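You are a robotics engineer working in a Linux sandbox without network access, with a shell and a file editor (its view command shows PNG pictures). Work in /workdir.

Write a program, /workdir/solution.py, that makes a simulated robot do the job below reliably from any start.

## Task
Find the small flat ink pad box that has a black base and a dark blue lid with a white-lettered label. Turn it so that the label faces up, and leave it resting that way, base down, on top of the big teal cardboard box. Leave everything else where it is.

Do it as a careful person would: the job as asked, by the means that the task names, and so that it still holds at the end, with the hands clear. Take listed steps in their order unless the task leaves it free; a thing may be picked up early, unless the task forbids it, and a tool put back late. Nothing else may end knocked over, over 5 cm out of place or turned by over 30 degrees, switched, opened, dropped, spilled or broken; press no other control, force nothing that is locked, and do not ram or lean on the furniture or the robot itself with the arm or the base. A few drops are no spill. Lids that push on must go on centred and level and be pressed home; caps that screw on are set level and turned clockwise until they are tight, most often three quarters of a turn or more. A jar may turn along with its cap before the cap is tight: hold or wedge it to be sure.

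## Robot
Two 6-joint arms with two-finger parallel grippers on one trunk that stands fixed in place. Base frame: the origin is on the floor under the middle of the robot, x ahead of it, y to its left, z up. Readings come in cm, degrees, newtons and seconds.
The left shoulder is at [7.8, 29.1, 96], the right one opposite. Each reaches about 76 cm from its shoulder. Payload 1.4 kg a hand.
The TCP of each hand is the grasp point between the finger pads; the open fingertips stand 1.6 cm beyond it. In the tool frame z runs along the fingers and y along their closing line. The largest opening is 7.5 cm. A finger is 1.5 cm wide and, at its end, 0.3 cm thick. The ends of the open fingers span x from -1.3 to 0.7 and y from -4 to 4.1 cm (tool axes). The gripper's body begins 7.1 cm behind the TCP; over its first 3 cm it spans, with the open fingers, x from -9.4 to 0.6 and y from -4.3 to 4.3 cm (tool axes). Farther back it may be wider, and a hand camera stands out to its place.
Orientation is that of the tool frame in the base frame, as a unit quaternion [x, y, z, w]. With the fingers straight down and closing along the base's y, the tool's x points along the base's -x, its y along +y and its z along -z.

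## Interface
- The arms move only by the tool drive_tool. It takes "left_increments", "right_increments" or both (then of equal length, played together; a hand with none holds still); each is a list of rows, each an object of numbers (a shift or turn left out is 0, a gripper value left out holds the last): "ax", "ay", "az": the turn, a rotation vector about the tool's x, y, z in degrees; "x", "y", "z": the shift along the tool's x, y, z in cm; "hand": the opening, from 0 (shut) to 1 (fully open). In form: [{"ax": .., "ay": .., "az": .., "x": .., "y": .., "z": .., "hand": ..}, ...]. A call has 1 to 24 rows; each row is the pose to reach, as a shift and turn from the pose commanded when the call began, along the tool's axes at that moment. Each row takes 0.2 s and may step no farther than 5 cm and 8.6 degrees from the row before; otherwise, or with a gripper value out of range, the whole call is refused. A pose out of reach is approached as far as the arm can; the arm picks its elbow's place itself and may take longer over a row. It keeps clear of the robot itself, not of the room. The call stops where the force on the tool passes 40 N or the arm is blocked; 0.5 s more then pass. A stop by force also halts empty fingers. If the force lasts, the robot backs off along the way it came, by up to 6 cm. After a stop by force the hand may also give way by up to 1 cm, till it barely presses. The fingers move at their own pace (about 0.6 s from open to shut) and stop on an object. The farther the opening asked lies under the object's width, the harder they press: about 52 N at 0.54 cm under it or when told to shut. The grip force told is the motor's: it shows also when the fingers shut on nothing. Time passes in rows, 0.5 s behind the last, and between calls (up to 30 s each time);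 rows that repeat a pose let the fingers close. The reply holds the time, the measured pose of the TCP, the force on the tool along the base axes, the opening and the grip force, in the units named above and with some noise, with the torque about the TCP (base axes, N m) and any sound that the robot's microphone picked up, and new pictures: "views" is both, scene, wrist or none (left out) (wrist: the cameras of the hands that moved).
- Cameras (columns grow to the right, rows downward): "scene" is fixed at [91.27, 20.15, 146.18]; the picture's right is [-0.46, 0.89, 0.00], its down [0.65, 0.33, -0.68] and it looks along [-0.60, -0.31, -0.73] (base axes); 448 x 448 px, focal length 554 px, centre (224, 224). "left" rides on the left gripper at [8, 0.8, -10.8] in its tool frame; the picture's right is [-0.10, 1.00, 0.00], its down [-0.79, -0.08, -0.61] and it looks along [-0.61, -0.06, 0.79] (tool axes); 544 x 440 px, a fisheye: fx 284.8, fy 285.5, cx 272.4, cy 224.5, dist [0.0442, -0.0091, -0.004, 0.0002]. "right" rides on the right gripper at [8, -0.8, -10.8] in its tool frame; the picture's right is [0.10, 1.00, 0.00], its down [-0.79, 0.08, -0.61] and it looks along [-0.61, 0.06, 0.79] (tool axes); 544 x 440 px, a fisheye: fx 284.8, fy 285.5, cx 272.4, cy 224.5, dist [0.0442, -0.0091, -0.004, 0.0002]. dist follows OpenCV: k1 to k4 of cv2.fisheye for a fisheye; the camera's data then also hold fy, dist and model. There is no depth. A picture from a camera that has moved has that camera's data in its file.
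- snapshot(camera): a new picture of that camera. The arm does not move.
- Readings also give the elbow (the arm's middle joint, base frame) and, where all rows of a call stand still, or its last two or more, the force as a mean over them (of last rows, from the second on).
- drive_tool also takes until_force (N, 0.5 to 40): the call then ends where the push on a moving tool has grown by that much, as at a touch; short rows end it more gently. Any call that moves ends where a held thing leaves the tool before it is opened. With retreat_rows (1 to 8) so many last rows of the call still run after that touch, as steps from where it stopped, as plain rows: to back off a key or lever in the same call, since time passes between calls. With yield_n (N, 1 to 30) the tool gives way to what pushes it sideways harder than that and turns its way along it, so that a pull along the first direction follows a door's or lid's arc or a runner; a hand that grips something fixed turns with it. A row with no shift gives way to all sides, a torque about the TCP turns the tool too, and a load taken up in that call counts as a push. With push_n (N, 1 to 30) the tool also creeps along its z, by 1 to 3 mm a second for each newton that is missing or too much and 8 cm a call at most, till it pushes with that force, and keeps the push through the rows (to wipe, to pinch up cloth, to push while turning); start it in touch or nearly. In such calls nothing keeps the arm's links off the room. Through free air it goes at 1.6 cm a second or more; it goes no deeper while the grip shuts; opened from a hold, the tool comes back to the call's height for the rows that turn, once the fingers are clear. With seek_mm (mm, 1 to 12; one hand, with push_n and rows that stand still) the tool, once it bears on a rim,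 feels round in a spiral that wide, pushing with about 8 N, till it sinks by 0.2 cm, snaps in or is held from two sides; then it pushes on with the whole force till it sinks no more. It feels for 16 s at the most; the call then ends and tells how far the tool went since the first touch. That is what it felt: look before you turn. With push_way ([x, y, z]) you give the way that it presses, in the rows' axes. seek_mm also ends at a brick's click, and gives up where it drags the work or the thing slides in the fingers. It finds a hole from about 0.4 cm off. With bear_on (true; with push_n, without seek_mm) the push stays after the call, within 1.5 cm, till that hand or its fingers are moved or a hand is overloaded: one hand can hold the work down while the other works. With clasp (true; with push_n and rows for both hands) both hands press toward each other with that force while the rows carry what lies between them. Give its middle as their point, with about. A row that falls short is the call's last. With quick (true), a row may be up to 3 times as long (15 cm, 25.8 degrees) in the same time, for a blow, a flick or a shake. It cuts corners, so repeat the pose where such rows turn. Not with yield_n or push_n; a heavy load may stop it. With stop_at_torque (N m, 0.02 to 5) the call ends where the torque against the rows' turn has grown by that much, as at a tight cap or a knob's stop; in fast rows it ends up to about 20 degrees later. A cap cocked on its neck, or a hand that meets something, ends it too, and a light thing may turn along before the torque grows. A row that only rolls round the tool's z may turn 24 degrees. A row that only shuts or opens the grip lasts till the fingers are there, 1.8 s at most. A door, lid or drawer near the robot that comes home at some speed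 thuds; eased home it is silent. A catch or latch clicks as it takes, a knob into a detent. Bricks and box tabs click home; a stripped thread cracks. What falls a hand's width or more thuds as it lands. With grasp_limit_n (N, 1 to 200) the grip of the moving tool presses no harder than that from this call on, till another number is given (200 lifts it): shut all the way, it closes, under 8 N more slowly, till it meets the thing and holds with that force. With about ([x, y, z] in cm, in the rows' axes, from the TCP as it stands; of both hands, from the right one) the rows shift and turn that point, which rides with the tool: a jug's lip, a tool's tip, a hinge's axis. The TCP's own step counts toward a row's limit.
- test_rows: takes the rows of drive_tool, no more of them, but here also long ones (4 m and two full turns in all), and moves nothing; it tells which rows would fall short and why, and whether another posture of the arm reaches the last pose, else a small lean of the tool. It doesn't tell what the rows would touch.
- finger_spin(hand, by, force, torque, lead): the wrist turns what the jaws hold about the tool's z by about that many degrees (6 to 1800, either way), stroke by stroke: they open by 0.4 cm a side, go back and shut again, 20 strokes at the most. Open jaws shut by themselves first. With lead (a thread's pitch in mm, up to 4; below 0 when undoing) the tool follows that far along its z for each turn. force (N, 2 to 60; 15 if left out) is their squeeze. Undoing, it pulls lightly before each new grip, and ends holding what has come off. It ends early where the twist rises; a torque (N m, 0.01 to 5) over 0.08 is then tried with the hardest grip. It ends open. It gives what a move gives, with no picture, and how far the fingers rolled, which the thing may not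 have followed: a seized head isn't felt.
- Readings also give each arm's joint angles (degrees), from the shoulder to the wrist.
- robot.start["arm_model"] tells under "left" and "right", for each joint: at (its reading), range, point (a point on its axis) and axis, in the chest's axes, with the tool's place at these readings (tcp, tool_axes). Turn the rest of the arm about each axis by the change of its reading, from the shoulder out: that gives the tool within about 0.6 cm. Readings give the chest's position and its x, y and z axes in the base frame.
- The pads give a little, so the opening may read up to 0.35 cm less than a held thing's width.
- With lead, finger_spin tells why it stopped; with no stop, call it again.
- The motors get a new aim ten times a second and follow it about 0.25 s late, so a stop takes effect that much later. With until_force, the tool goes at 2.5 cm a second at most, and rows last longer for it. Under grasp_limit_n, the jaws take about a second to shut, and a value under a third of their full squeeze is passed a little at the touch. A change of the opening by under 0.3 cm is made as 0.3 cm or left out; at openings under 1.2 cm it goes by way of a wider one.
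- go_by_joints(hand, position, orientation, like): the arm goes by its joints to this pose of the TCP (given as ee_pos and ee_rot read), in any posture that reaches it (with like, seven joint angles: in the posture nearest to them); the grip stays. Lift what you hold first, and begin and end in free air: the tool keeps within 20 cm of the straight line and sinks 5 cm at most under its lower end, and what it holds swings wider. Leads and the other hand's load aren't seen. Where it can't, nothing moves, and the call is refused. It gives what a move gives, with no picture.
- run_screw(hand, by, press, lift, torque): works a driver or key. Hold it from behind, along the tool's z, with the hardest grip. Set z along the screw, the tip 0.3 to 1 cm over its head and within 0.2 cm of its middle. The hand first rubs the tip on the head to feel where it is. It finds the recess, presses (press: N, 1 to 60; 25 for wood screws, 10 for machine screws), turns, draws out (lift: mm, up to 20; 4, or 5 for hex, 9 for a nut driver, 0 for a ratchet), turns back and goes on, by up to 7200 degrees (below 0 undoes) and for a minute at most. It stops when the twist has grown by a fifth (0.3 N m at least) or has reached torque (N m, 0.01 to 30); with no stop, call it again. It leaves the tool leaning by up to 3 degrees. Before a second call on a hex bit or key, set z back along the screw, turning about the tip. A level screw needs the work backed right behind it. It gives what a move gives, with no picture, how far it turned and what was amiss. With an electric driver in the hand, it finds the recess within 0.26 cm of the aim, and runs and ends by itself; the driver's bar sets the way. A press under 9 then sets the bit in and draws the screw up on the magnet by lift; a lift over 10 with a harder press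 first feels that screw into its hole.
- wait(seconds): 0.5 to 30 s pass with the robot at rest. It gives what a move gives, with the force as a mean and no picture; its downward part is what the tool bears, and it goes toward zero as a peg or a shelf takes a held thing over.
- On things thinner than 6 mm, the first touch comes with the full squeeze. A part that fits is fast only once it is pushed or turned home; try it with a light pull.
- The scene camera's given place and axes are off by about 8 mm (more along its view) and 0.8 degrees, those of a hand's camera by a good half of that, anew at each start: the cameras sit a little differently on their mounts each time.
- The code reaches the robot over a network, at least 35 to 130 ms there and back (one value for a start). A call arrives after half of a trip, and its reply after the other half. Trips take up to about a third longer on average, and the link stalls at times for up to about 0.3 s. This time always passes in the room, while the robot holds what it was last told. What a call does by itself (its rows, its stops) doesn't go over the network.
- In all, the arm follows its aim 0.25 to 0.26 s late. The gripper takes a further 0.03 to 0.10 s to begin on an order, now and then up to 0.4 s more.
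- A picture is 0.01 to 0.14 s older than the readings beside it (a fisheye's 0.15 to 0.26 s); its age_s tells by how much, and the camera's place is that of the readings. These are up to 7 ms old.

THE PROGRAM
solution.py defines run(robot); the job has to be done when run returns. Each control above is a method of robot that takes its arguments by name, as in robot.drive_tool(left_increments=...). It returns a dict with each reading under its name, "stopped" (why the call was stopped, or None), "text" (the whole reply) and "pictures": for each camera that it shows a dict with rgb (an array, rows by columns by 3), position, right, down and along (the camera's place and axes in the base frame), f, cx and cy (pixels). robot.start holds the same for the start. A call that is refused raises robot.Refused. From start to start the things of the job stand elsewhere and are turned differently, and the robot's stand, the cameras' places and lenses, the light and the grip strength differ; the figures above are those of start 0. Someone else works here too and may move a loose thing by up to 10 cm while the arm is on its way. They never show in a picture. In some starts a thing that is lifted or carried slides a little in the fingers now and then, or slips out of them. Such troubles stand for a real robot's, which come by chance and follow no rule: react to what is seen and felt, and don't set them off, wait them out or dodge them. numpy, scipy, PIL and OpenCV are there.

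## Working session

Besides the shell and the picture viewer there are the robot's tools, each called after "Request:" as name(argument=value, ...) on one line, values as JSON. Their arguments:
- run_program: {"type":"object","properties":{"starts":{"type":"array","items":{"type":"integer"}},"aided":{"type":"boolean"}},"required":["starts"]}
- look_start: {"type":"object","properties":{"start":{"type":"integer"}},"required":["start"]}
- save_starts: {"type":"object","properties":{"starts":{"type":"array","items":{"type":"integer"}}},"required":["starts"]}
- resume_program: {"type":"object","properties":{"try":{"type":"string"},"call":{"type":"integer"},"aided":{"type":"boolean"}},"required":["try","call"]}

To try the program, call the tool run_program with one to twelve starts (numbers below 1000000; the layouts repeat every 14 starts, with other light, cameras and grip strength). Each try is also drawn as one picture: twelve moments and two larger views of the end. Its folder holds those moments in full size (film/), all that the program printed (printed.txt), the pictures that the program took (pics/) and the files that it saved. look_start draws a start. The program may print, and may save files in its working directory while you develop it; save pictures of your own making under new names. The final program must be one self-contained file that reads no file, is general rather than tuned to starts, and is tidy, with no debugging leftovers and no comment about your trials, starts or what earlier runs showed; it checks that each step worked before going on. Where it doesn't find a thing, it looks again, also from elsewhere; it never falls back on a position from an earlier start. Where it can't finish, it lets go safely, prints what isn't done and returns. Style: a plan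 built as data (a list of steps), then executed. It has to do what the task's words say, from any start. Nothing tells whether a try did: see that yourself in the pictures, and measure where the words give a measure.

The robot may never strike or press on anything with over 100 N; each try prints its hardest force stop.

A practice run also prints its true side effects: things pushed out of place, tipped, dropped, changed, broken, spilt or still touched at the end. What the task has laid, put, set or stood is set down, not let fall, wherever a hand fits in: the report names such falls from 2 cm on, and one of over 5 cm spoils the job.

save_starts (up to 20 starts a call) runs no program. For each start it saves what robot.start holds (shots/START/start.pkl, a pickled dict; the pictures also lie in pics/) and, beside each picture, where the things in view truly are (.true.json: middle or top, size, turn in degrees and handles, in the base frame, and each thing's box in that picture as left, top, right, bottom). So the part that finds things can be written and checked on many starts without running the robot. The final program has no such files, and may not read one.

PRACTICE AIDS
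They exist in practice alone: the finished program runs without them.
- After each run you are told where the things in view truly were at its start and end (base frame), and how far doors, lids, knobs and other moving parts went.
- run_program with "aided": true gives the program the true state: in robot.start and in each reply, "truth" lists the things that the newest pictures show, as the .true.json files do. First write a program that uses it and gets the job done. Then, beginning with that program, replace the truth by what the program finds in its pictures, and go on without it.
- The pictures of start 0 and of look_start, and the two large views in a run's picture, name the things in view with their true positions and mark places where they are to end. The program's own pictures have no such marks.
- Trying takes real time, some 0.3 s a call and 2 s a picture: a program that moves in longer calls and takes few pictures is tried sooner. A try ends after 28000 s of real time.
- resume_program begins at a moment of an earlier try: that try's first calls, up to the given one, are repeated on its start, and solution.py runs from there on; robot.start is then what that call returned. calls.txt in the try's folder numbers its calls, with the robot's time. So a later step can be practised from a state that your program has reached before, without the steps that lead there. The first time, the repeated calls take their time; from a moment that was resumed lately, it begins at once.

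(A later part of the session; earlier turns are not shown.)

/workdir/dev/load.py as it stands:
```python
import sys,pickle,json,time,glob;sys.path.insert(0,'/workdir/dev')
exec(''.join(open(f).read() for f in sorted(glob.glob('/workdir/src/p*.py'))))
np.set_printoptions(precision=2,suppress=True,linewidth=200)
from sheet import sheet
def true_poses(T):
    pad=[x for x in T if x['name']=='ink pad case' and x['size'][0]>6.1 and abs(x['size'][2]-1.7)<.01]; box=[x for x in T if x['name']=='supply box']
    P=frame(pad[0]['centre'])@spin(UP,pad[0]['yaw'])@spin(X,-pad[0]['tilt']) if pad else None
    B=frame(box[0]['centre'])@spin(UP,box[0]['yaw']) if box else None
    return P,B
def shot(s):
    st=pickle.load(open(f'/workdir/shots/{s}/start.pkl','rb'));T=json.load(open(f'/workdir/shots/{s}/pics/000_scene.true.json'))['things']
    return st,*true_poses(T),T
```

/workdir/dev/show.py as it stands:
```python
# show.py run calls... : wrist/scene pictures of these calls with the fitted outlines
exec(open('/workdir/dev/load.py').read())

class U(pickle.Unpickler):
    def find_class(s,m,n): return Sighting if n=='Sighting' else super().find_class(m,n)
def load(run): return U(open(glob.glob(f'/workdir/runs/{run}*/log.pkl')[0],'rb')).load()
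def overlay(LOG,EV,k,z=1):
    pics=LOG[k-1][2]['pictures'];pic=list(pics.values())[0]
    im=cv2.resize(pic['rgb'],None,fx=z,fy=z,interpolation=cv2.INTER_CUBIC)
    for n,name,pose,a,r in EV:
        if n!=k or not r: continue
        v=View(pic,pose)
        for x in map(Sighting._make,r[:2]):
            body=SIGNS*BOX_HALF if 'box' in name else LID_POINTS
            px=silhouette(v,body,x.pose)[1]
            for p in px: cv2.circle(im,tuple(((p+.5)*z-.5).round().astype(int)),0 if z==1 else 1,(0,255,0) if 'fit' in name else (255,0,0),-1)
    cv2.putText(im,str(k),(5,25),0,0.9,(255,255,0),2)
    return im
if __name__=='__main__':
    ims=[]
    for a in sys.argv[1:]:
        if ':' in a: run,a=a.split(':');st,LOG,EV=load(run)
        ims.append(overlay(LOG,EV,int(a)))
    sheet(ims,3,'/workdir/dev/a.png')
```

Request:
run_program(starts=[1402,1410,2806,2800,8408,8411,4213,5604,5607,7002,7009], aided=true)

```text
start 1402: the program ran to its end; ended at 117 s after 55 calls; force stops 0; side effects: none; picture: runs/014_start1402/film.png
truly, at the start (base frame, cm): ink pad case middle [65.4, 9.6, 77.2], turned 45.0 degrees; supply box middle [47.4, -7.7, 79.5], turned -107.0 degrees; kraft gift box middle [46.0, -33.2, 76.5], turned -135.0 degrees; filled resin mould middle [55.9, -24.7, 75.8], turned -135.0 degrees; wooden plaque middle [37.5, -42.4, 75.6], turned -135.0 degrees; filled resin mould middle [62.2, -18.4, 75.8], turned -135.0 degrees; separated paint bottle middle [45.6, -45.6, 80.0], turned -135.0 degrees; separated paint bottle middle [52.3, -45.3, 80.0], turned -135.0 degrees
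truly, at the end (base frame, cm): ink pad case middle [47.8, -8.1, 84.8], turned -71.0 degrees; supply box middle [47.4, -7.7, 79.5], turned -107.0 degrees; gift box lid middle [30.1, -52.0, 76.0], turned -135.0 degrees; wooden plaque middle [37.5, -42.4, 75.6], turned -135.0 degrees; separated paint bottle middle [45.6, -45.6, 80.0], turned -135.0 degrees; badge front middle [20.5, -60.1, 75.4], turned -135.0 degrees; kraft gift box middle [46.0, -33.2, 76.5], turned -135.0 degrees; wooden rosette middle [35.4, -58.0, 75.4], turned -135.0 degrees; badge front middle [24.7, -64.3, 75.4], turned -135.0 degrees; separated paint bottle middle [52.3, -45.3, 80.0], turned -135.0 degrees; badge back middle [14.8, -65.8, 75.3], turned -135.0 degrees; badge front middle [29.0, -68.6, 75.4], turned -135.0 degrees; badge back middle [19.1, -70.0, 75.3], turned -135.0 degrees
truly, parts that move: glue gun trigger slides from 0 (shut) to 14 (open) mm: -0 at the start, -0 to -0 on the way, -0 at the end
.............................................................................................................................................................................................................................................................................................................................................................................................................................................................................................................................................................................................................................................................................................................................................................................................................................................................................................................................................................................................................................................................................................................................................................................................................................................................................................................................................................................................................................................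...............................................................................................................................................................................................................................................................................................................................................................................................................................................................................................................................................................................................................................................................................................................................................................................................................................................................................................................................................................................................................................................................................................................................
calls 52 clock [117.1]

start 1410: the program ran to its end; ended at 123 s after 59 calls; force stops 0; side effects: none; picture: runs/014_start1410/film.png
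truly, at the start (base frame, cm): ink pad case middle [61.8, 6.1, 77.2], turned 45.0 degrees; supply box middle [50.5, -1.8, 79.5], turned -86.0 degrees; filled resin mould middle [52.3, -28.3, 75.8], turned -135.0 degrees; kraft gift box middle [42.4, -36.8, 76.5], turned -135.0 degrees; filled resin mould middle [58.7, -21.9, 75.8], turned -135.0 degrees; clip box middle [64.3, 3.5, 76.7], turned 45.0 degrees; wooden plaque middle [33.9, -46.0, 75.6], turned -135.0 degrees; separated paint bottle middle [42.1, -49.1, 80.0], turned -135.0 degrees
truly, at the end (base frame, cm): ink pad case middle [50.7, -4.0, 84.8], turned 171.0 degrees; supply box middle [50.7, -3.7, 79.5], turned -93.0 degrees; wooden plaque middle [33.9, -46.0, 75.6], turned -135.0 degrees; gift box lid middle [26.5, -55.5, 76.0], turned -135.0 degrees; separated paint bottle middle [42.1, -49.1, 80.0], turned -135.0 degrees; kraft gift box middle [42.4, -36.8, 76.5], turned -135.0 degrees; separated paint bottle middle [48.8, -48.8, 80.0], turned -135.0 degrees; wooden rosette middle [31.8, -61.5, 75.4], turned -135.0 degrees; badge front middle [17.0, -63.6, 75.4], turned -135.0 degrees; filled resin mould middle [52.3, -28.3, 75.8], turned -135.0 degrees; badge front middle [21.2, -67.9, 75.4], turned -135.0 degrees; badge back middle [11.3, -69.3, 75.3], turned -135.0 degrees
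................................................................................................................................................................................................................................................................................................................................................................................................................................................................................................................................................................................................................................................................................................................................................................................................................................................................................................................................................................................................................................................................................................................................................................................................................................................................................................................................................................................................................................................................................................................................................................................................................................................................................................................................................................................................................................................................................................................................................................................................................................................................................................................................................................................................................................................................................................................................................................................................................................................................................................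............................................................................
calls 56 clock [123.3]

start 2806: the program ran to its end; ended at 176 s after 87 calls; force stops 0; side effects: ink pad case was dropped, not set down; picture: runs/014_start2806/film.png
truly, at the start (base frame, cm): ink pad case middle [65.4, 9.6, 77.2], turned 45.0 degrees; supply box middle [44.3, -1.3, 79.5], turned 110.0 degrees; ink pad case middle [68.0, 17.1, 75.8], turned -45.0 degrees; clip box middle [67.9, 7.1, 76.7], turned 45.0 degrees; kraft gift box middle [46.0, -33.2, 76.5], turned -135.0 degrees; filled resin mould middle [55.9, -24.7, 75.8], turned -135.0 degrees
truly, at the end (base frame, cm): ink pad case middle [59.2, -1.7, 75.8], turned 40.0 degrees; supply box middle [42.9, -2.0, 79.5], turned 108.0 degrees; wooden plaque middle [37.5, -42.4, 75.6], turned -135.0 degrees; gift box lid middle [30.1, -52.0, 76.0], turned -135.0 degrees; separated paint bottle middle [45.6, -45.6, 80.0], turned -135.0 degrees; kraft gift box middle [46.0, -33.2, 76.5], turned -135.0 degrees; wooden rosette middle [35.4, -58.0, 75.4], turned -135.0 degrees; badge front middle [20.5, -60.1, 75.4], turned -135.0 degrees; separated paint bottle middle [52.3, -45.2, 80.0], turned -135.0 degrees; badge front middle [24.8, -64.3, 75.4], turned -135.0 degrees; badge back middle [14.9, -65.8, 75.3], turned -135.0 degrees; filled resin mould middle [55.9, -24.7, 75.8], turned -135.0 degrees; badge front middle [29.0, -68.6, 75.4], turned -135.0 degrees; glue gun trigger middle [48.0, -67.8, 84.2], slid to -0.0 (shut 0.0, open 1.4); glue gun base power switch middle [45.1, -64.9, 76.6], turned to -7.0 degrees (shut -7.0, open 7.0); badge back middle [19.1, -70.0, 75.3], turned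 -135.0 degrees
truly, parts that move: paint shaker power switch turns from -7 (shut) to 7 (open) degrees: -7 at the start, -7 to -7 on the way, -7 at the end; resin lamp tray slides from 0 (shut) to 115 (open) mm: 0 at the start, 0 to 0 on the way, 0 at the end; paint shaker cup slides from 0 (shut) to 3 (open) mm: -0 at the start, -0 to -0 on the way, -0 at the end; glue gun trigger slides from 0 (shut) to 14 (open) mm: -0 at the start, -0 to -0 on the way, -0 at the end; glue gun base power switch turns from -7 (shut) to 7 (open) degrees: -7 at the start, -7 to -7 on the way, -7 at the end
.......................................................................................................................................................................................................................................................................................................................................................................................................................................................................................................................................................................................................................................................................................................................................................................................................................................................................................................................................................................................................................................................................................................................................................................................................................................................................................................................................................................................................................................................................................................................................................................................................................................................................................................................................................................................................................................................................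.....................................................................................................................................................................................................................................................................................................................................................................................................................................................................................................................................................................................................................................................................................................
calls 84 clock [176.3]

start 2800: the program ran to its end; ended at 173 s after 83 calls; force stops 0; side effects: ink pad case was dropped, not set down; picture: runs/014_start2800/film.png
truly, at the start (base frame, cm): ink pad case middle [43.4, 12.3, 77.2], turned 135.0 degrees; supply box middle [65.8, -12.1, 79.5], turned 45.0 degrees; gooseneck lamp power switch middle [38.4, 56.1, 78.7], turned to -7.0 degrees (shut -7.0, open 7.0); gooseneck lamp middle [49.2, 60.5, 88.8], turned -45.0 degrees; reading glasses middle [44.2, 46.3, 77.1], turned -25.0 degrees; paint pot middle [54.5, 45.2, 75.7], turned 45.0 degrees; ink pad case middle [34.0, 16.9, 75.8], turned 45.0 degrees; number painting middle [64.0, 49.2, 95.3], turned -45.0 degrees; paint pot middle [56.2, 43.2, 75.7], turned 45.0 degrees; paint pot middle [56.4, 47.2, 75.7], turned 45.0 degrees; paint pot middle [58.1, 45.1, 75.7], turned 45.0 degrees; paint pot middle [57.9, 41.2, 75.7], turned 45.0 degrees; picture card middle [55.5, 33.6, 75.0], turned -35.0 degrees; table easel middle [67.3, 52.5, 95.1], turned -45.0 degrees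; paint pot middle [59.8, 43.1, 75.7], turned 45.0 degrees; clip box middle [46.0, 14.8, 76.7], turned 135.0 degrees
truly, at the end (base frame, cm): ink pad case middle [42.7, 9.6, 75.8], turned -137.0 degrees; supply box middle [65.8, -12.1, 79.5], turned 45.0 degrees; ink pad case middle [34.0, 16.9, 75.8], turned 45.0 degrees; reading glasses middle [44.2, 46.3, 77.1], turned -25.0 degrees; gooseneck lamp power switch middle [38.4, 56.1, 78.7], turned to -7.0 degrees (shut -7.0, open 7.0); gooseneck lamp middle [49.2, 60.5, 88.8], turned -45.0 degrees; clip box middle [46.4, 15.2, 76.7], turned 132.0 degrees; paint pot middle [54.5, 45.2, 75.7], turned 45.0 degrees; picture card middle [55.5, 33.6, 75.0], turned -35.0 degrees; paint pot middle [56.2, 43.2, 75.7], turned 45.0 degrees; number painting middle [64.0, 49.2, 95.3], turned -45.0 degrees
truly, parts that move: gooseneck lamp power switch turns from -7 (shut) to 7 (open) degrees: -7 at the start, -7 to -7 on the way, -7 at the end
............................................................................................................................................................................................................................................................................................................................................................................................................................................................................................................................................................................................................................................................................................................................................................................................................................................................................................................................................................................................................................................................................................................................................................................................................................................................................................................................................................................................................................................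................................................................................................................................................................................................................................................................................................................................................................................................................................................................................................................................................................................................................................................................................................................................................................................................................................................................................................................................................................................................................................................................................................................................
calls 80 clock [172.6]

start 8408: the program ran to its end; ended at 100 s after 38 calls; force stops 0; side effects: none; picture: runs/014_start8408/film.png
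truly, at the start (base frame, cm): ink pad case middle [58.3, 2.5, 77.2], turned 45.0 degrees; supply box middle [46.5, -8.7, 79.5], turned 156.0 degrees; filled resin mould middle [48.8, -31.8, 75.8], turned -135.0 degrees; kraft gift box middle [38.9, -40.3, 76.5], turned -135.0 degrees; filled resin mould middle [55.2, -25.5, 75.8], turned -135.0 degrees; clip box middle [60.8, 0.0, 76.7], turned 45.0 degrees; wooden plaque middle [30.4, -49.5, 75.6], turned -135.0 degrees; separated paint bottle middle [38.5, -52.7, 80.0], turned -135.0 degrees; separated paint bottle middle [45.3, -52.3, 80.0], turned -135.0 degrees; paint dish middle [65.4, -27.9, 75.5], turned -45.0 degrees; water jar middle [71.8, -20.9, 81.0], turned -45.0 degrees
truly, at the end (base frame, cm): ink pad case middle [53.8, -0.7, 75.8], turned 91.0 degrees; supply box middle [40.2, -9.4, 79.5], turned 156.0 degrees; wooden plaque middle [30.4, -49.5, 75.6], turned -135.0 degrees; kraft gift box middle [38.9, -40.3, 76.5], turned -135.0 degrees; separated paint bottle middle [38.5, -52.7, 80.0], turned -135.0 degrees; gift box lid middle [23.0, -59.0, 76.0], turned -135.0 degrees; separated paint bottle middle [45.3, -52.3, 80.0], turned -135.0 degrees; filled resin mould middle [48.8, -31.8, 75.8], turned -135.0 degrees; wooden rosette middle [28.3, -65.1, 75.4], turned -135.0 degrees; badge front middle [13.4, -67.2, 75.4], turned -135.0 degrees; filled resin mould middle [55.2, -25.5, 75.8], turned -135.0 degrees; badge front middle [17.7, -71.4, 75.4], turned -135.0 degrees
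................................................................................................................................................................................................................................................................................................................................................................................................................................................................................................................................................................................................................................................................................................................................................................................................................................................................................................................................................................................................................................................................................................................................................................................................................................................................................................................................................................................................................................................................................................................................................................................................................................................................................................................................................................................................................................................................................................................................................................................................................................................................................................................................................................................................................................................................................................................................................................................................................................................................................................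.............................................................................
calls 35 clock [99.9]

start 8411: the program ran to its end; ended at 247 s after 94 calls; force stops 0; side effects: none; picture: runs/014_start8411/film.png
truly, at the start (base frame, cm): ink pad case middle [65.4, 9.6, 77.2], turned 45.0 degrees; supply box middle [46.8, -6.1, 79.5], turned -6.0 degrees; kraft gift box middle [46.0, -33.2, 76.5], turned -135.0 degrees; filled resin mould middle [55.9, -24.7, 75.8], turned -135.0 degrees; wooden plaque middle [37.5, -42.4, 75.6], turned -135.0 degrees; separated paint bottle middle [45.6, -45.6, 80.0], turned -135.0 degrees; filled resin mould middle [62.2, -18.4, 75.8], turned -135.0 degrees; separated paint bottle middle [52.3, -45.3, 80.0], turned -135.0 degrees; gift box lid middle [30.1, -52.0, 76.0], turned -135.0 degrees; clip box middle [67.9, 7.1, 76.7], turned 45.0 degrees
truly, at the end (base frame, cm): ink pad case middle [69.8, -2.5, 77.2], turned 1.0 degrees; supply box middle [46.8, -6.1, 79.5], turned -6.0 degrees; wooden plaque middle [37.5, -42.4, 75.6], turned -135.0 degrees; gift box lid middle [30.1, -52.0, 76.0], turned -135.0 degrees; separated paint bottle middle [45.6, -45.6, 80.0], turned -135.0 degrees; kraft gift box middle [46.0, -33.2, 76.5], turned -135.0 degrees; badge front middle [20.5, -60.1, 75.4], turned -135.0 degrees; wooden rosette middle [35.4, -58.0, 75.4], turned -135.0 degrees; separated paint bottle middle [52.3, -45.3, 80.0], turned -135.0 degrees; badge front middle [24.7, -64.3, 75.4], turned -135.0 degrees; badge back middle [14.8, -65.8, 75.3], turned -135.0 degrees; badge front middle [29.0, -68.6, 75.4], turned -135.0 degrees; badge back middle [19.1, -70.0, 75.3], turned -135.0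 degrees; filled resin mould middle [55.9, -24.7, 75.8], turned -135.0 degrees; glue gun trigger middle [48.0, -67.8, 84.2], slid to -0.0 (shut 0.0, open 1.4); glue gun base power switch middle [45.1, -64.9, 76.6], turned to -7.0 degrees (shut -7.0, open 7.0)
truly, parts that move: resin lamp tray slides from 0 (shut) to 115 (open) mm: 0 at the start, 0 to 0 on the way, 0 at the end; resin lamp power switch turns from -7 (shut) to 7 (open) degrees: -7 at the start, -7 to -7 on the way, -7 at the end; resin lamp start button slides from 0 (shut) to 2 (open) mm: -0 at the start, -0 to -0 on the way, -0 at the end; glue gun trigger slides from 0 (shut) to 14 (open) mm: -0 at the start, -0 to -0 on the way, -0 at the end; glue gun base power switch turns from -7 (shut) to 7 (open) degrees: -7 at the start, -7 to -7 on the way, -7 at the end; paint shaker power switch turns from -7 (shut) to 7 (open) degrees: -7 at the start, -7 to -7 on the way, -7 at the end
.....................................................................................................................................................................................................................................................................................................................................................................................................................................................................................................................................................................................................................................................................................................................................................................................................................................................................................................................................................................................................................................................................................................................................................................................................................................................................................................................................................................................................................................................................................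.......................................................................................................................................................................................................................................................................................................................................................................................................................................................................................................................................................................................................................................................................................................................................................................................................................................................................................................................................................................................................................................................................................
calls 91 clock [247.4]

start 4213: the program ran to its end; ended at 181 s after 89 calls; force stops 0; side effects: none; picture: runs/014_start4213/film.png
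truly, at the start (base frame, cm): ink pad case middle [61.8, 6.1, 77.2], turned 45.0 degrees; supply box middle [44.7, -0.7, 79.5], turned -119.0 degrees; clip box middle [64.3, 3.6, 76.7], turned 45.0 degrees; kraft gift box middle [42.4, -36.8, 76.5], turned -135.0 degrees; filled resin mould middle [52.3, -28.3, 75.8], turned -135.0 degrees; filled resin mould middle [58.7, -21.9, 75.8], turned -135.0 degrees
truly, at the end (base frame, cm): ink pad case middle [45.4, -1.3, 84.8], turned 156.0 degrees; supply box middle [45.0, -0.6, 79.5], turned -119.0 degrees; wooden plaque middle [34.0, -45.9, 75.6], turned -135.0 degrees; gift box lid middle [26.5, -55.5, 76.0], turned -135.0 degrees; separated paint bottle middle [42.1, -49.1, 80.0], turned -135.0 degrees; kraft gift box middle [42.4, -36.8, 76.5], turned -135.0 degrees; separated paint bottle middle [48.8, -48.8, 80.0], turned -135.0 degrees; wooden rosette middle [31.8, -61.5, 75.4], turned -135.0 degrees; badge front middle [17.0, -63.6, 75.4], turned -135.0 degrees; filled resin mould middle [52.3, -28.3, 75.8], turned -135.0 degrees; badge front middle [21.2, -67.9, 75.4], turned -135.0 degrees; badge back middle [11.3, -69.3, 75.3], turned -135.0 degrees
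................................................................................................................................................................................................................................................................................................................................................................................................................................................................................................................................................................................................................................................................................................................................................................................................................................................................................................................................................................................................................................................................................................................................................................................................................................................................................................................................................................................................................................................................................................................................................................................................................................................................................................................................................................................................................................................................................................................................................................................................................................................................................................................................................................................................................................................................................................................................................................................................................................................................................................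............................................................................
calls 87 clock [180.7]

start 5604: the program ran to its end; ended at 91 s after 39 calls; force stops 0; side effects: none; picture: runs/014_start5604/film.png
truly, at the start (base frame, cm): ink pad case middle [65.4, 9.6, 77.2], turned 45.0 degrees; supply box middle [57.6, -3.9, 79.5], turned 53.0 degrees; kraft gift box middle [46.0, -33.2, 76.5], turned -135.0 degrees; filled resin mould middle [55.9, -24.7, 75.8], turned -135.0 degrees; wooden plaque middle [37.5, -42.4, 75.6], turned -135.0 degrees; filled resin mould middle [62.2, -18.4, 75.8], turned -135.0 degrees; separated paint bottle middle [45.6, -45.6, 80.0], turned -135.0 degrees; clip box middle [67.9, 7.1, 76.7], turned 45.0 degrees; separated paint bottle middle [52.3, -45.2, 80.0], turned -135.0 degrees; gift box lid middle [30.1, -52.0, 76.0], turned -135.0 degrees
truly, at the end (base frame, cm): ink pad case middle [57.4, -5.2, 84.8], turned -66.0 degrees; supply box middle [57.6, -3.8, 79.5], turned 53.0 degrees; gift box lid middle [30.1, -52.0, 76.0], turned -135.0 degrees; wooden plaque middle [37.5, -42.4, 75.6], turned -135.0 degrees; separated paint bottle middle [45.6, -45.6, 80.0], turned -135.0 degrees; kraft gift box middle [46.0, -33.2, 76.5], turned -135.0 degrees; badge front middle [20.5, -60.1, 75.4], turned -135.0 degrees; wooden rosette middle [35.4, -58.0, 75.4], turned -135.0 degrees; separated paint bottle middle [52.3, -45.2, 80.0], turned -135.0 degrees; badge front middle [24.8, -64.3, 75.4], turned -135.0 degrees; badge back middle [14.9, -65.8, 75.3], turned -135.0 degrees; badge front middle [29.0, -68.6, 75.4], turned -135.0 degrees; badge back middle [19.1, -70.0, 75.3], turned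 -135.0 degrees; filled resin mould middle [55.9, -24.7, 75.8], turned -135.0 degrees; glue gun trigger middle [48.0, -67.8, 84.2], slid to -0.0 (shut 0.0, open 1.4); glue gun base power switch middle [45.1, -64.9, 76.6], turned to -7.0 degrees (shut -7.0, open 7.0)
truly, parts that move: resin lamp power switch turns from -7 (shut) to 7 (open) degrees: -7 at the start, -7 to -7 on the way, -7 at the end; glue gun trigger slides from 0 (shut) to 14 (open) mm: -0 at the start, -0 to -0 on the way, -0 at the end; glue gun base power switch turns from -7 (shut) to 7 (open) degrees: -7 at the start, -7 to -7 on the way, -7 at the end
.................................................................................................................................................................................................................................................................................................................................................................................................................................................................................................................................................................................................................................................................................................................................................................................................................................................................................................................................................................................................................................................................................................................................................................................................................................................................................................................................................................................................................................................................................................................................................................................................................................................................................................................................................................................................................................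............................................................................................................................................................................................................................................................................................................................................................................................................................................................................................................................................................................................................................................................................................................................................
calls 39 clock [91.2]

start 5607: the program ran to its end; ended at 85 s after 37 calls; force stops 0; side effects: none; picture: runs/014_start5607/film.png
truly, at the start (base frame, cm): ink pad case middle [58.3, 9.6, 77.2], turned 45.0 degrees; supply box middle [44.7, -6.9, 79.5], turned -4.0 degrees; filled resin mould middle [48.8, -24.7, 75.8], turned -135.0 degrees; kraft gift box middle [38.9, -33.2, 76.5], turned -135.0 degrees; filled resin mould middle [55.2, -18.4, 75.8], turned -135.0 degrees; wooden plaque middle [30.4, -42.4, 75.6], turned -135.0 degrees; separated paint bottle middle [38.5, -45.6, 80.0], turned -135.0 degrees; clip box middle [60.8, 7.1, 76.7], turned 45.0 degrees; separated paint bottle middle [45.3, -45.3, 80.0], turned -135.0 degrees; paint dish middle [65.4, -20.9, 75.5], turned -45.0 degrees; water jar middle [71.8, -13.8, 81.0], turned -45.0 degrees
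truly, at the end (base frame, cm): ink pad case middle [45.1, -7.5, 84.8], turned 165.0 degrees; supply box middle [44.6, -7.0, 79.5], turned -3.0 degrees; wooden plaque middle [30.4, -42.4, 75.6], turned -135.0 degrees; separated paint bottle middle [38.5, -45.6, 80.0], turned -135.0 degrees; gift box lid middle [23.0, -52.0, 76.0], turned -135.0 degrees; kraft gift box middle [38.9, -33.2, 76.5], turned -135.0 degrees; separated paint bottle middle [45.3, -45.3, 80.0], turned -135.0 degrees; wooden rosette middle [28.3, -58.0, 75.4], turned -135.0 degrees; badge front middle [13.4, -60.1, 75.4], turned -135.0 degrees; filled resin mould middle [48.8, -24.7, 75.8], turned -135.0 degrees; badge front middle [17.7, -64.3, 75.4], turned -135.0 degrees; glue gun trigger middle [40.9, -67.8, 84.2], slid to -0.0 (shut 0.0, open 1.4); paint shaker power switch middle [49.9, -57.7, 79.9], turned to -7.0 degrees (shut -7.0, open 7.0); glue gun base power switch middle [38.0, -64.9, 76.6], turned to -7.0 degrees (shut -7.0, open 7.0); badge front middle [21.9, -68.6, 75.4], turned -135.0 degrees; badge back middle [7.8, -65.8, 75.3], turned -135.0 degrees
truly, parts that move: glue gun trigger slides from 0 (shut) to 14 (open) mm: -0 at the start, -0 to -0 on the way, -0 at the end; paint shaker power switch turns from -7 (shut) to 7 (open) degrees: -7 at the start, -7 to -7 on the way, -7 at the end; glue gun base power switch turns from -7 (shut) to 7 (open) degrees: -7 at the start, -7 to -7 on the way, -7 at the end
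................................................................................................................................................................................................................................................................................................................................................................................................................................................................................................................................................................................................................................................................................................................................................................................................................................................................................................................................................................................................................................................................................................................................................................................................................................................................................................................................................................................................................................................................................................................................................................................................................................................................................................................................................................................................................................................................................................................................................................................................................................................................................................................................................................................................................................................................................................................................................................................................................................................................................................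.............................................................................
calls 37 clock [84.9]

start 7002: the program ran to its end; ended at 434 s after 173 calls; force stops 0; side effects: none; picture: runs/014_start7002/film.png
truly, at the start (base frame, cm): ink pad case middle [65.4, 9.6, 77.2], turned 45.0 degrees; supply box middle [47.4, -7.7, 79.5], turned -107.0 degrees; kraft gift box middle [46.0, -33.2, 76.5], turned -135.0 degrees; filled resin mould middle [55.9, -24.7, 75.8], turned -135.0 degrees; filled resin mould middle [62.2, -18.4, 75.8], turned -135.0 degrees; wooden plaque middle [37.5, -42.4, 75.6], turned -135.0 degrees; clip box middle [67.9, 7.1, 76.7], turned 45.0 degrees; ink pad case middle [67.8, 16.9, 75.8], turned -45.0 degrees; separated paint bottle middle [45.6, -45.6, 80.0], turned -135.0 degrees; separated paint bottle middle [52.3, -45.3, 80.0], turned -135.0 degrees
truly, at the end (base frame, cm): ink pad case middle [49.4, -27.8, 75.8], turned 52.0 degrees; supply box middle [47.4, -7.7, 79.5], turned -107.0 degrees; wooden plaque middle [37.5, -42.4, 75.6], turned -135.0 degrees; gift box lid middle [30.1, -52.0, 76.0], turned -135.0 degrees; separated paint bottle middle [45.6, -45.6, 80.0], turned -135.0 degrees; kraft gift box middle [44.6, -34.7, 76.5], turned -130.0 degrees; badge front middle [20.5, -60.1, 75.4], turned -135.0 degrees; wooden rosette middle [35.4, -58.0, 75.4], turned -135.0 degrees; separated paint bottle middle [52.3, -45.3, 80.0], turned -135.0 degrees; badge front middle [24.7, -64.3, 75.4], turned -135.0 degrees; badge back middle [14.8, -65.8, 75.3], turned -135.0 degrees; badge front middle [29.0, -68.6, 75.4], turned -135.0 degrees; badge back middle [19.1, -70.0, 75.3], turned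 -135.0 degrees; filled resin mould middle [56.0, -24.7, 75.8], turned -135.0 degrees; glue gun base power switch middle [45.1, -64.9, 76.6], turned to -7.0 degrees (shut -7.0, open 7.0)
truly, parts that move: glue gun trigger slides from 0 (shut) to 14 (open) mm: -0 at the start, -0 to -0 on the way, -0 at the end; paint shaker power switch turns from -7 (shut) to 7 (open) degrees: -7 at the start, -7 to -7 on the way, -7 at the end; resin lamp start button slides from 0 (shut) to 2 (open) mm: -0 at the start, -0 to -0 on the way, -0 at the end; glue gun base power switch turns from -7 (shut) to 7 (open) degrees: -7 at the start, -7 to -7 on the way, -7 at the end; resin lamp tray slides from 0 (shut) to 115 (open) mm: 0 at the start, 0 to 0 on the way, 0 at the end; resin lamp power switch turns from -7 (shut) to 7 (open) degrees: -7 at the start, -7 to -7 on the way, -7 at the end; paint shaker cup slides from 0 (shut) to 3 (open) mm: -0 at the start, -0 to -0 on the way, -0 at the end; paint shaker rotor turns from 0 (shut) to 360 (open) degrees: 0 at the start, 0 to 0 on the way, 0 at the end
....................................................................................................................................................................................................................................................................................................................................................................................................................................................................................................................................................................................................................................................................................................................................................................................................................................................................................................................................................................................................................................................................................................................................................................................................................................................................................................................................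.......................................................................................................................................................................................................................................................................................................................................................................................................................................................................................................................................................................................................................................................................................................................................................................................................................................................................................................................................................................................................................................................................................................................................................................................................................................
calls 173 clock [433.7]

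start 7009: the program ran to its end; ended at 152 s after 62 calls; force stops 2, the hardest at 40 N; side effects: ink pad case was dropped, not set down; picture: runs/014_start7009/film.png
truly, at the start (base frame, cm): ink pad case middle [58.3, 9.6, 77.2], turned 45.0 degrees; supply box middle [46.5, -5.9, 79.5], turned 6.0 degrees; kraft gift box middle [38.9, -33.2, 76.5], turned -135.0 degrees; filled resin mould middle [48.8, -24.7, 75.8], turned -135.0 degrees; clip box middle [60.8, 7.1, 76.7], turned 45.0 degrees; filled resin mould middle [55.2, -18.4, 75.8], turned -135.0 degrees; ink pad case middle [63.7, 19.9, 75.8], turned -45.0 degrees; wooden plaque middle [30.4, -42.4, 75.6], turned -135.0 degrees; separated paint bottle middle [38.5, -45.6, 80.0], turned -135.0 degrees
truly, at the end (base frame, cm): ink pad case middle [80.5, 27.9, 75.8], turned -174.0 degrees; supply box middle [46.5, -5.9, 79.5], turned 6.0 degrees; ink pad case middle [63.7, 19.9, 75.8], turned -45.0 degrees; clip box middle [61.1, 7.2, 76.7], turned 43.0 degrees; wooden plaque middle [30.4, -42.4, 75.6], turned -135.0 degrees; separated paint bottle middle [38.5, -45.6, 80.0], turned -135.0 degrees; gift box lid middle [23.0, -52.0, 76.0], turned -135.0 degrees; kraft gift box middle [38.9, -33.2, 76.5], turned -135.0 degrees; separated paint bottle middle [45.3, -45.3, 80.0], turned -135.0 degrees; wooden rosette middle [28.3, -58.0, 75.4], turned -135.0 degrees; badge front middle [13.4, -60.1, 75.4], turned -135.0 degrees; filled resin mould middle [48.8, -24.7, 75.8], turned -135.0 degrees; badge front middle [17.7, -64.3, 75.4], turned -135.0 degrees; paint shaker power switch middle [49.9, -57.7, 79.9], turned to -7.0 degrees (shut -7.0, open 7.0); glue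 gun base power switch middle [38.0, -64.9, 76.6], turned to -7.0 degrees (shut -7.0, open 7.0); badge front middle [21.9, -68.6, 75.4], turned -135.0 degrees
truly, parts that move: glue gun trigger slides from 0 (shut) to 14 (open) mm: -0 at the start, -0 to -0 on the way, -0 at the end; paint shaker power switch turns from -7 (shut) to 7 (open) degrees: -7 at the start, -7 to -7 on the way, -7 at the end; glue gun base power switch turns from -7 (shut) to 7 (open) degrees: -7 at the start, -7 to -7 on the way, -7 at the end; resin lamp power switch turns from -7 (shut) to 7 (open) degrees: -7 at the start, -7 to -7 on the way, -7 at the end; paint shaker cup slides from 0 (shut) to 3 (open) mm: -0 at the start, -0 to -0 on the way, -0 at the end; paint shaker rotor turns from 0 (shut) to 360 (open) degrees: 0 at the start, 0 to 0 on the way, 0 at the end; gooseneck lamp power switch turns from -7 (shut) to 7 (open) degrees: -7 at the start, -7 to -7 on the way, -7 at the end
...............................................................................................................................................................................................................................................................................................................................................................................................................................................................................................................................................................................................................................................................................................................................................................................................................................................................................................................................................................................................................................................................................................................................................................................................................................................................................................................................................................................................................................................................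.............................................................................................................................................................................................................................................................................................................................................................................................................................................................................................................................................................................................................................................................................................................................................................................................................................................................................................................................................................................................................................................................................................................
calls 62 clock [152.1]
```

```bash
cd /workdir; cat > dev/lq.sh <<'E'
#!/bin/bash
# lq.sh RUN : very compact log
grep -v -e '^\.\.\.' -e 'box_sighting' -e slide -e fit_box -e ' place ' /workdir/runs/$1/printed.txt | grep -v -e '^come' -e '^line' -e '^put the' -e '^choose' -e '^grip' -e '^lower' -e '^let go'| cut -c1-140 | sed -e 's/  */ /g' | awk '{k=$1 $2; if (k!=p || $2!="fit_pad") print; p=k}' | sed -n "${2:-1},${3:-400}p"
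E
chmod +x dev/lq.sh; dev/lq.sh 014_start2806 12 70; echo; dev/lq.sh 014_start8408 10 60
```

```text
 12 fit_pad 1.00 [65.8 9.4 76.5] tilt 83.3 yaw 46 | true [65.4, 9.6, 77.2] 83 45
 14 fit_pad 1.00 [65.8 9.3 76.5] tilt 83.0 yaw 46 | true [65.4, 9.6, 77.2] 83 45
 15 ['grasp_limit_n'] 31.7 [65.07, 10.21, 76.93] 6.12 29.2 [-8.5, 1.6, 2.3]
lift the pad
 17 fit_pad 1.00 [65.1 10.3 79.4] tilt 80.8 yaw 45 | true [64.5, 10.3, 80.0] 83 45
carry the pad over its place
 INJECT drop
 STOP injected slip
Could not carry the pad over its place: the left arm stopped: injected slip.
put back what the hand holds
find the box and the pad
 23 pad_sightings 0.86 [62.4 -3.1 72.7] tilt 0.0 yaw 43 | true [59.2, -1.7, 75.8] 0 40
 23 pad_sightings 0.29 [ 73.8 -19.6 77.5] tilt 60.0 yaw 133 | true [59.2, -1.7, 75.8] 0 40
 25 pad_sightings 0.91 [60.9 -2.3 74.1] tilt 0.0 yaw 40 | true [59.2, -1.7, 75.8] 0 40
 25 fit_pad 1.00 [60.1 -1.8 74.8] tilt 0.9 yaw 42 | true [59.2, -1.7, 75.8] 0 40
 route right sag [0. 0. 0.] cost 7.4 slant -38 span 4.4 stops 5760 table 73.9 4.4s
 30 fit_pad 1.00 [59.5 -2.2 73.7] tilt 8.1 yaw 39 | true [59.2, -1.7, 75.8] 0 40
 32 fit_pad 0.90 [59.8 -2.1 74.3] tilt 7.9 yaw 39 | true [59.2, -1.7, 75.8] 0 40
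 34 fit_pad 0.90 [60. -1.9 74.4] tilt 7.4 yaw 39 | true [59.2, -1.7, 75.8] 0 40
 36 fit_pad 0.67 [60.7 -1.5 74.5] tilt 8.1 yaw 39 | true [59.2, -1.7, 75.8] 0 40
 38 fit_pad 0.00 [60.7 -1.5 74.5] tilt 8.1 yaw 39 | true [59.2, -1.7, 75.8] 0 40
Could not put the fingers round the pad: the pad is not where it was.
put back what the hand holds
find the box and the pad
 STOP stopped in row 18 (right hand): the arm was blocked; the commanded pose is now the measured one
Could not find the box and the pad: the right arm stopped: stopped in row 18 (right hand): the arm was blocked; the commanded pose is now th
find the box and the pad
 44 pad_sightings 0.85 [61.4 -2.2 72.6] tilt 0.0 yaw 40 | true [59.2, -1.7, 75.8] 0 40
 44 pad_sightings 0.24 [ 84.5 -12.3 76.4] tilt 135.0 yaw 153 | true [59.2, -1.7, 75.8] 0 40
 46 pad_sightings 0.93 [61.8 -1.7 72.6] tilt 0.0 yaw 40 | true [59.2, -1.7, 75.8] 0 40
 46 pad_sightings 0.28 [ 85.9 -11.1 75.6] tilt 180.0 yaw 2 | true [59.2, -1.7, 75.8] 0 40
 46 fit_pad 1.00 [60.3 -2.5 74. ] tilt 4.7 yaw 38 | true [59.2, -1.7, 75.8] 0 40
 route right sag [ 2.7 -3.9 0. ] cost 6.9 slant -50 span 4.4 stops 3600 table 72.9 4.5s
 48 fit_pad 0.89 [60.5 -2. 74. ] tilt 4.5 yaw 38 | true [59.2, -1.7, 75.8] 0 40
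 50 fit_pad 0.81 [60.9 -1.6 74. ] tilt 5.2 yaw 38 | true [59.2, -1.7, 75.8] 0 40
 52 fit_pad 0.56 [60.6 -1.4 74.1] tilt 5.4 yaw 38 | true [59.2, -1.7, 75.8] 0 40
 54 fit_pad 0.61 [60.4 -1.6 74.2] tilt 5.4 yaw 38 | true [59.2, -1.7, 75.8] 0 40
 56 fit_pad 0.76 [60.6 -1.8 74.2] tilt 4.9 yaw 38 | true [59.2, -1.7, 75.8] 0 40
 58 fit_pad 0.58 [60.8 -1.6 74. ] tilt 5.6 yaw 38 | true [59.2, -1.7, 75.8] 0 40
 60 fit_pad 0.47 [60.3 -1.6 74.4] tilt 5.7 yaw 39 | true [59.2, -1.7, 75.8] 0 40
Could not put the fingers round the pad: the pad is not where it was.
put back what the hand holds
find the box and the pad
 65 pad_sightings 0.92 [62.3 -1.5 72.4] tilt 0.0 yaw 38 | true [59.2, -1.7, 75.8] 0 40
 67 pad_sightings 0.94 [61.7 -1.6 73.1] tilt 0.0 yaw 39 | true [59.2, -1.7, 75.8] 0 40
 67 pad_sightings 0.40 [ 75.7 -23.2 72.2] tilt 0.0 yaw 167 | true [59.2, -1.7, 75.8] 0 40
 67 fit_pad 1.00 [60.4 -2.3 74.3] tilt 4.6 yaw 38 | true [59.2, -1.7, 75.8] 0 40
 route right sag [ 3.5 -4.4 -0. ] cost 7.3 slant -50 span 4.4 stops 3600 table 73.2 4.3s
 69 fit_pad 0.94 [60.4 -2. 74.1] tilt 4.1 yaw 38 | true [59.2, -1.7, 75.8] 0 40
 71 fit_pad 0.80 [60.4 -1.9 74.2] tilt 3.0 yaw 38 | true [59.2, -1.7, 75.8] 0 40
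 73 fit_pad 0.72 [60.6 -1.4 74.1] tilt 2.6 yaw 39 | true [59.2, -1.7, 75.8] 0 40
 75 fit_pad 0.73 [60.1 -1.8 74.2] tilt 1.9 yaw 39 | true [59.2, -1.7, 75.8] 0 40
 77 fit_pad 0.53 [60.3 -1.7 74.2] tilt 0.8 yaw 39 | true [59.2, -1.7, 75.8] 0 40
 79 fit_pad 0.47 [65.8 1.4 73. ] tilt 1.4 yaw 40 | true [59.2, -1.7, 75.8] 0 40
Could not put the fingers round the pad: the pad is not where it was.
put back what the hand holds
draw the hands clear
Not done: the ink pad does not lie label up on the teal box.
calls 84 clock [176.3]

 10 fit_pad 1.00 [58.5 2.1 77.1] tilt 84.8 yaw 42 | true [58.3, 2.5, 77.2] 83 45
 12 fit_pad 0.97 [58.5 2.2 77.1] tilt 84.7 yaw 42 | true [58.3, 2.5, 77.2] 83 45
 14 fit_pad 1.00 [58.6 2.2 77.1] tilt 84.1 yaw 42 | true [58.3, 2.5, 77.2] 83 45
 15 ['grasp_limit_n'] 31.1 [57.88, 3.1, 77.4] 6.13 28.8 [-2.6, 2.3, 1.7]
lift the pad
 17 fit_pad 0.99 [58. 3.1 79.9] tilt 82.5 yaw 41 | true [57.5, 3.2, 79.9] 82 45
carry the pad over its place
 INJECT drop
 STOP injected slip
Could not carry the pad over its place: the left arm stopped: injected slip.
put back what the hand holds
find the box and the pad
 23 pad_sightings 0.80 [54.3 -1.9 74.8] tilt 180.0 yaw 86 | true [53.8, -0.7, 75.8] 180 91
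 23 pad_sightings 0.64 [ 78.1 -18.9 75.1] tilt 0.0 yaw 136 | true [53.8, -0.7, 75.8] 180 91
 25 pad_sightings 0.87 [54.8 -1.1 74.8] tilt 180.0 yaw 88 | true [53.8, -0.7, 75.8] 180 91
 25 pad_sightings 0.72 [ 79.3 -18.8 75. ] tilt 0.0 yaw 140 | true [53.8, -0.7, 75.8] 180 91
 25 fit_pad 0.93 [54.1 -0.7 75.6] tilt 177.9 yaw 88 | true [53.8, -0.7, 75.8] 180 91
Could not choose a hand and a grasp: no way to fetch the pad and bring it to the box.
find the box and the pad
 27 pad_sightings 0.82 [54.8 -1.5 74.3] tilt 180.0 yaw 86 | true [53.8, -0.7, 75.8] 180 91
 27 pad_sightings 0.67 [ 79.6 -19.1 74.3] tilt 0.0 yaw 137 | true [53.8, -0.7, 75.8] 180 91
 29 pad_sightings 0.85 [54.6 -1.3 74.8] tilt 180.0 yaw 87 | true [53.8, -0.7, 75.8] 180 91
 29 pad_sightings 0.71 [ 77.9 -18.2 75.3] tilt 0.0 yaw 139 | true [53.8, -0.7, 75.8] 180 91
 29 fit_pad 0.94 [53.9 -1. 75.5] tilt 178.4 yaw 88 | true [53.8, -0.7, 75.8] 180 91
Could not choose a hand and a grasp: no way to fetch the pad and bring it to the box.
find the box and the pad
 31 pad_sightings 0.75 [54.7 -2.3 74.3] tilt 180.0 yaw 91 | true [53.8, -0.7, 75.8] 180 91
 31 pad_sightings 0.62 [ 79.8 -19.9 74.2] tilt 0.0 yaw 135 | true [53.8, -0.7, 75.8] 180 91
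 33 pad_sightings 0.86 [55.3 -2.1 74.2] tilt 180.0 yaw 88 | true [53.8, -0.7, 75.8] 180 91
 33 pad_sightings 0.72 [ 79.3 -19.3 74.8] tilt 0.0 yaw 140 | true [53.8, -0.7, 75.8] 180 91
 33 fit_pad 0.89 [54. -1.1 75.5] tilt 178.9 yaw 88 | true [53.8, -0.7, 75.8] 180 91
Could not choose a hand and a grasp: no way to fetch the pad and bring it to the box.
draw the hands clear
Not done: the ink pad does not lie label up on the teal box.
calls 35 clock [99.9]
```

```bash
cd /workdir; python dev/show.py 014_start2806:25 30 32 34 36 38 46 50 54
```

```text
(no output)
```

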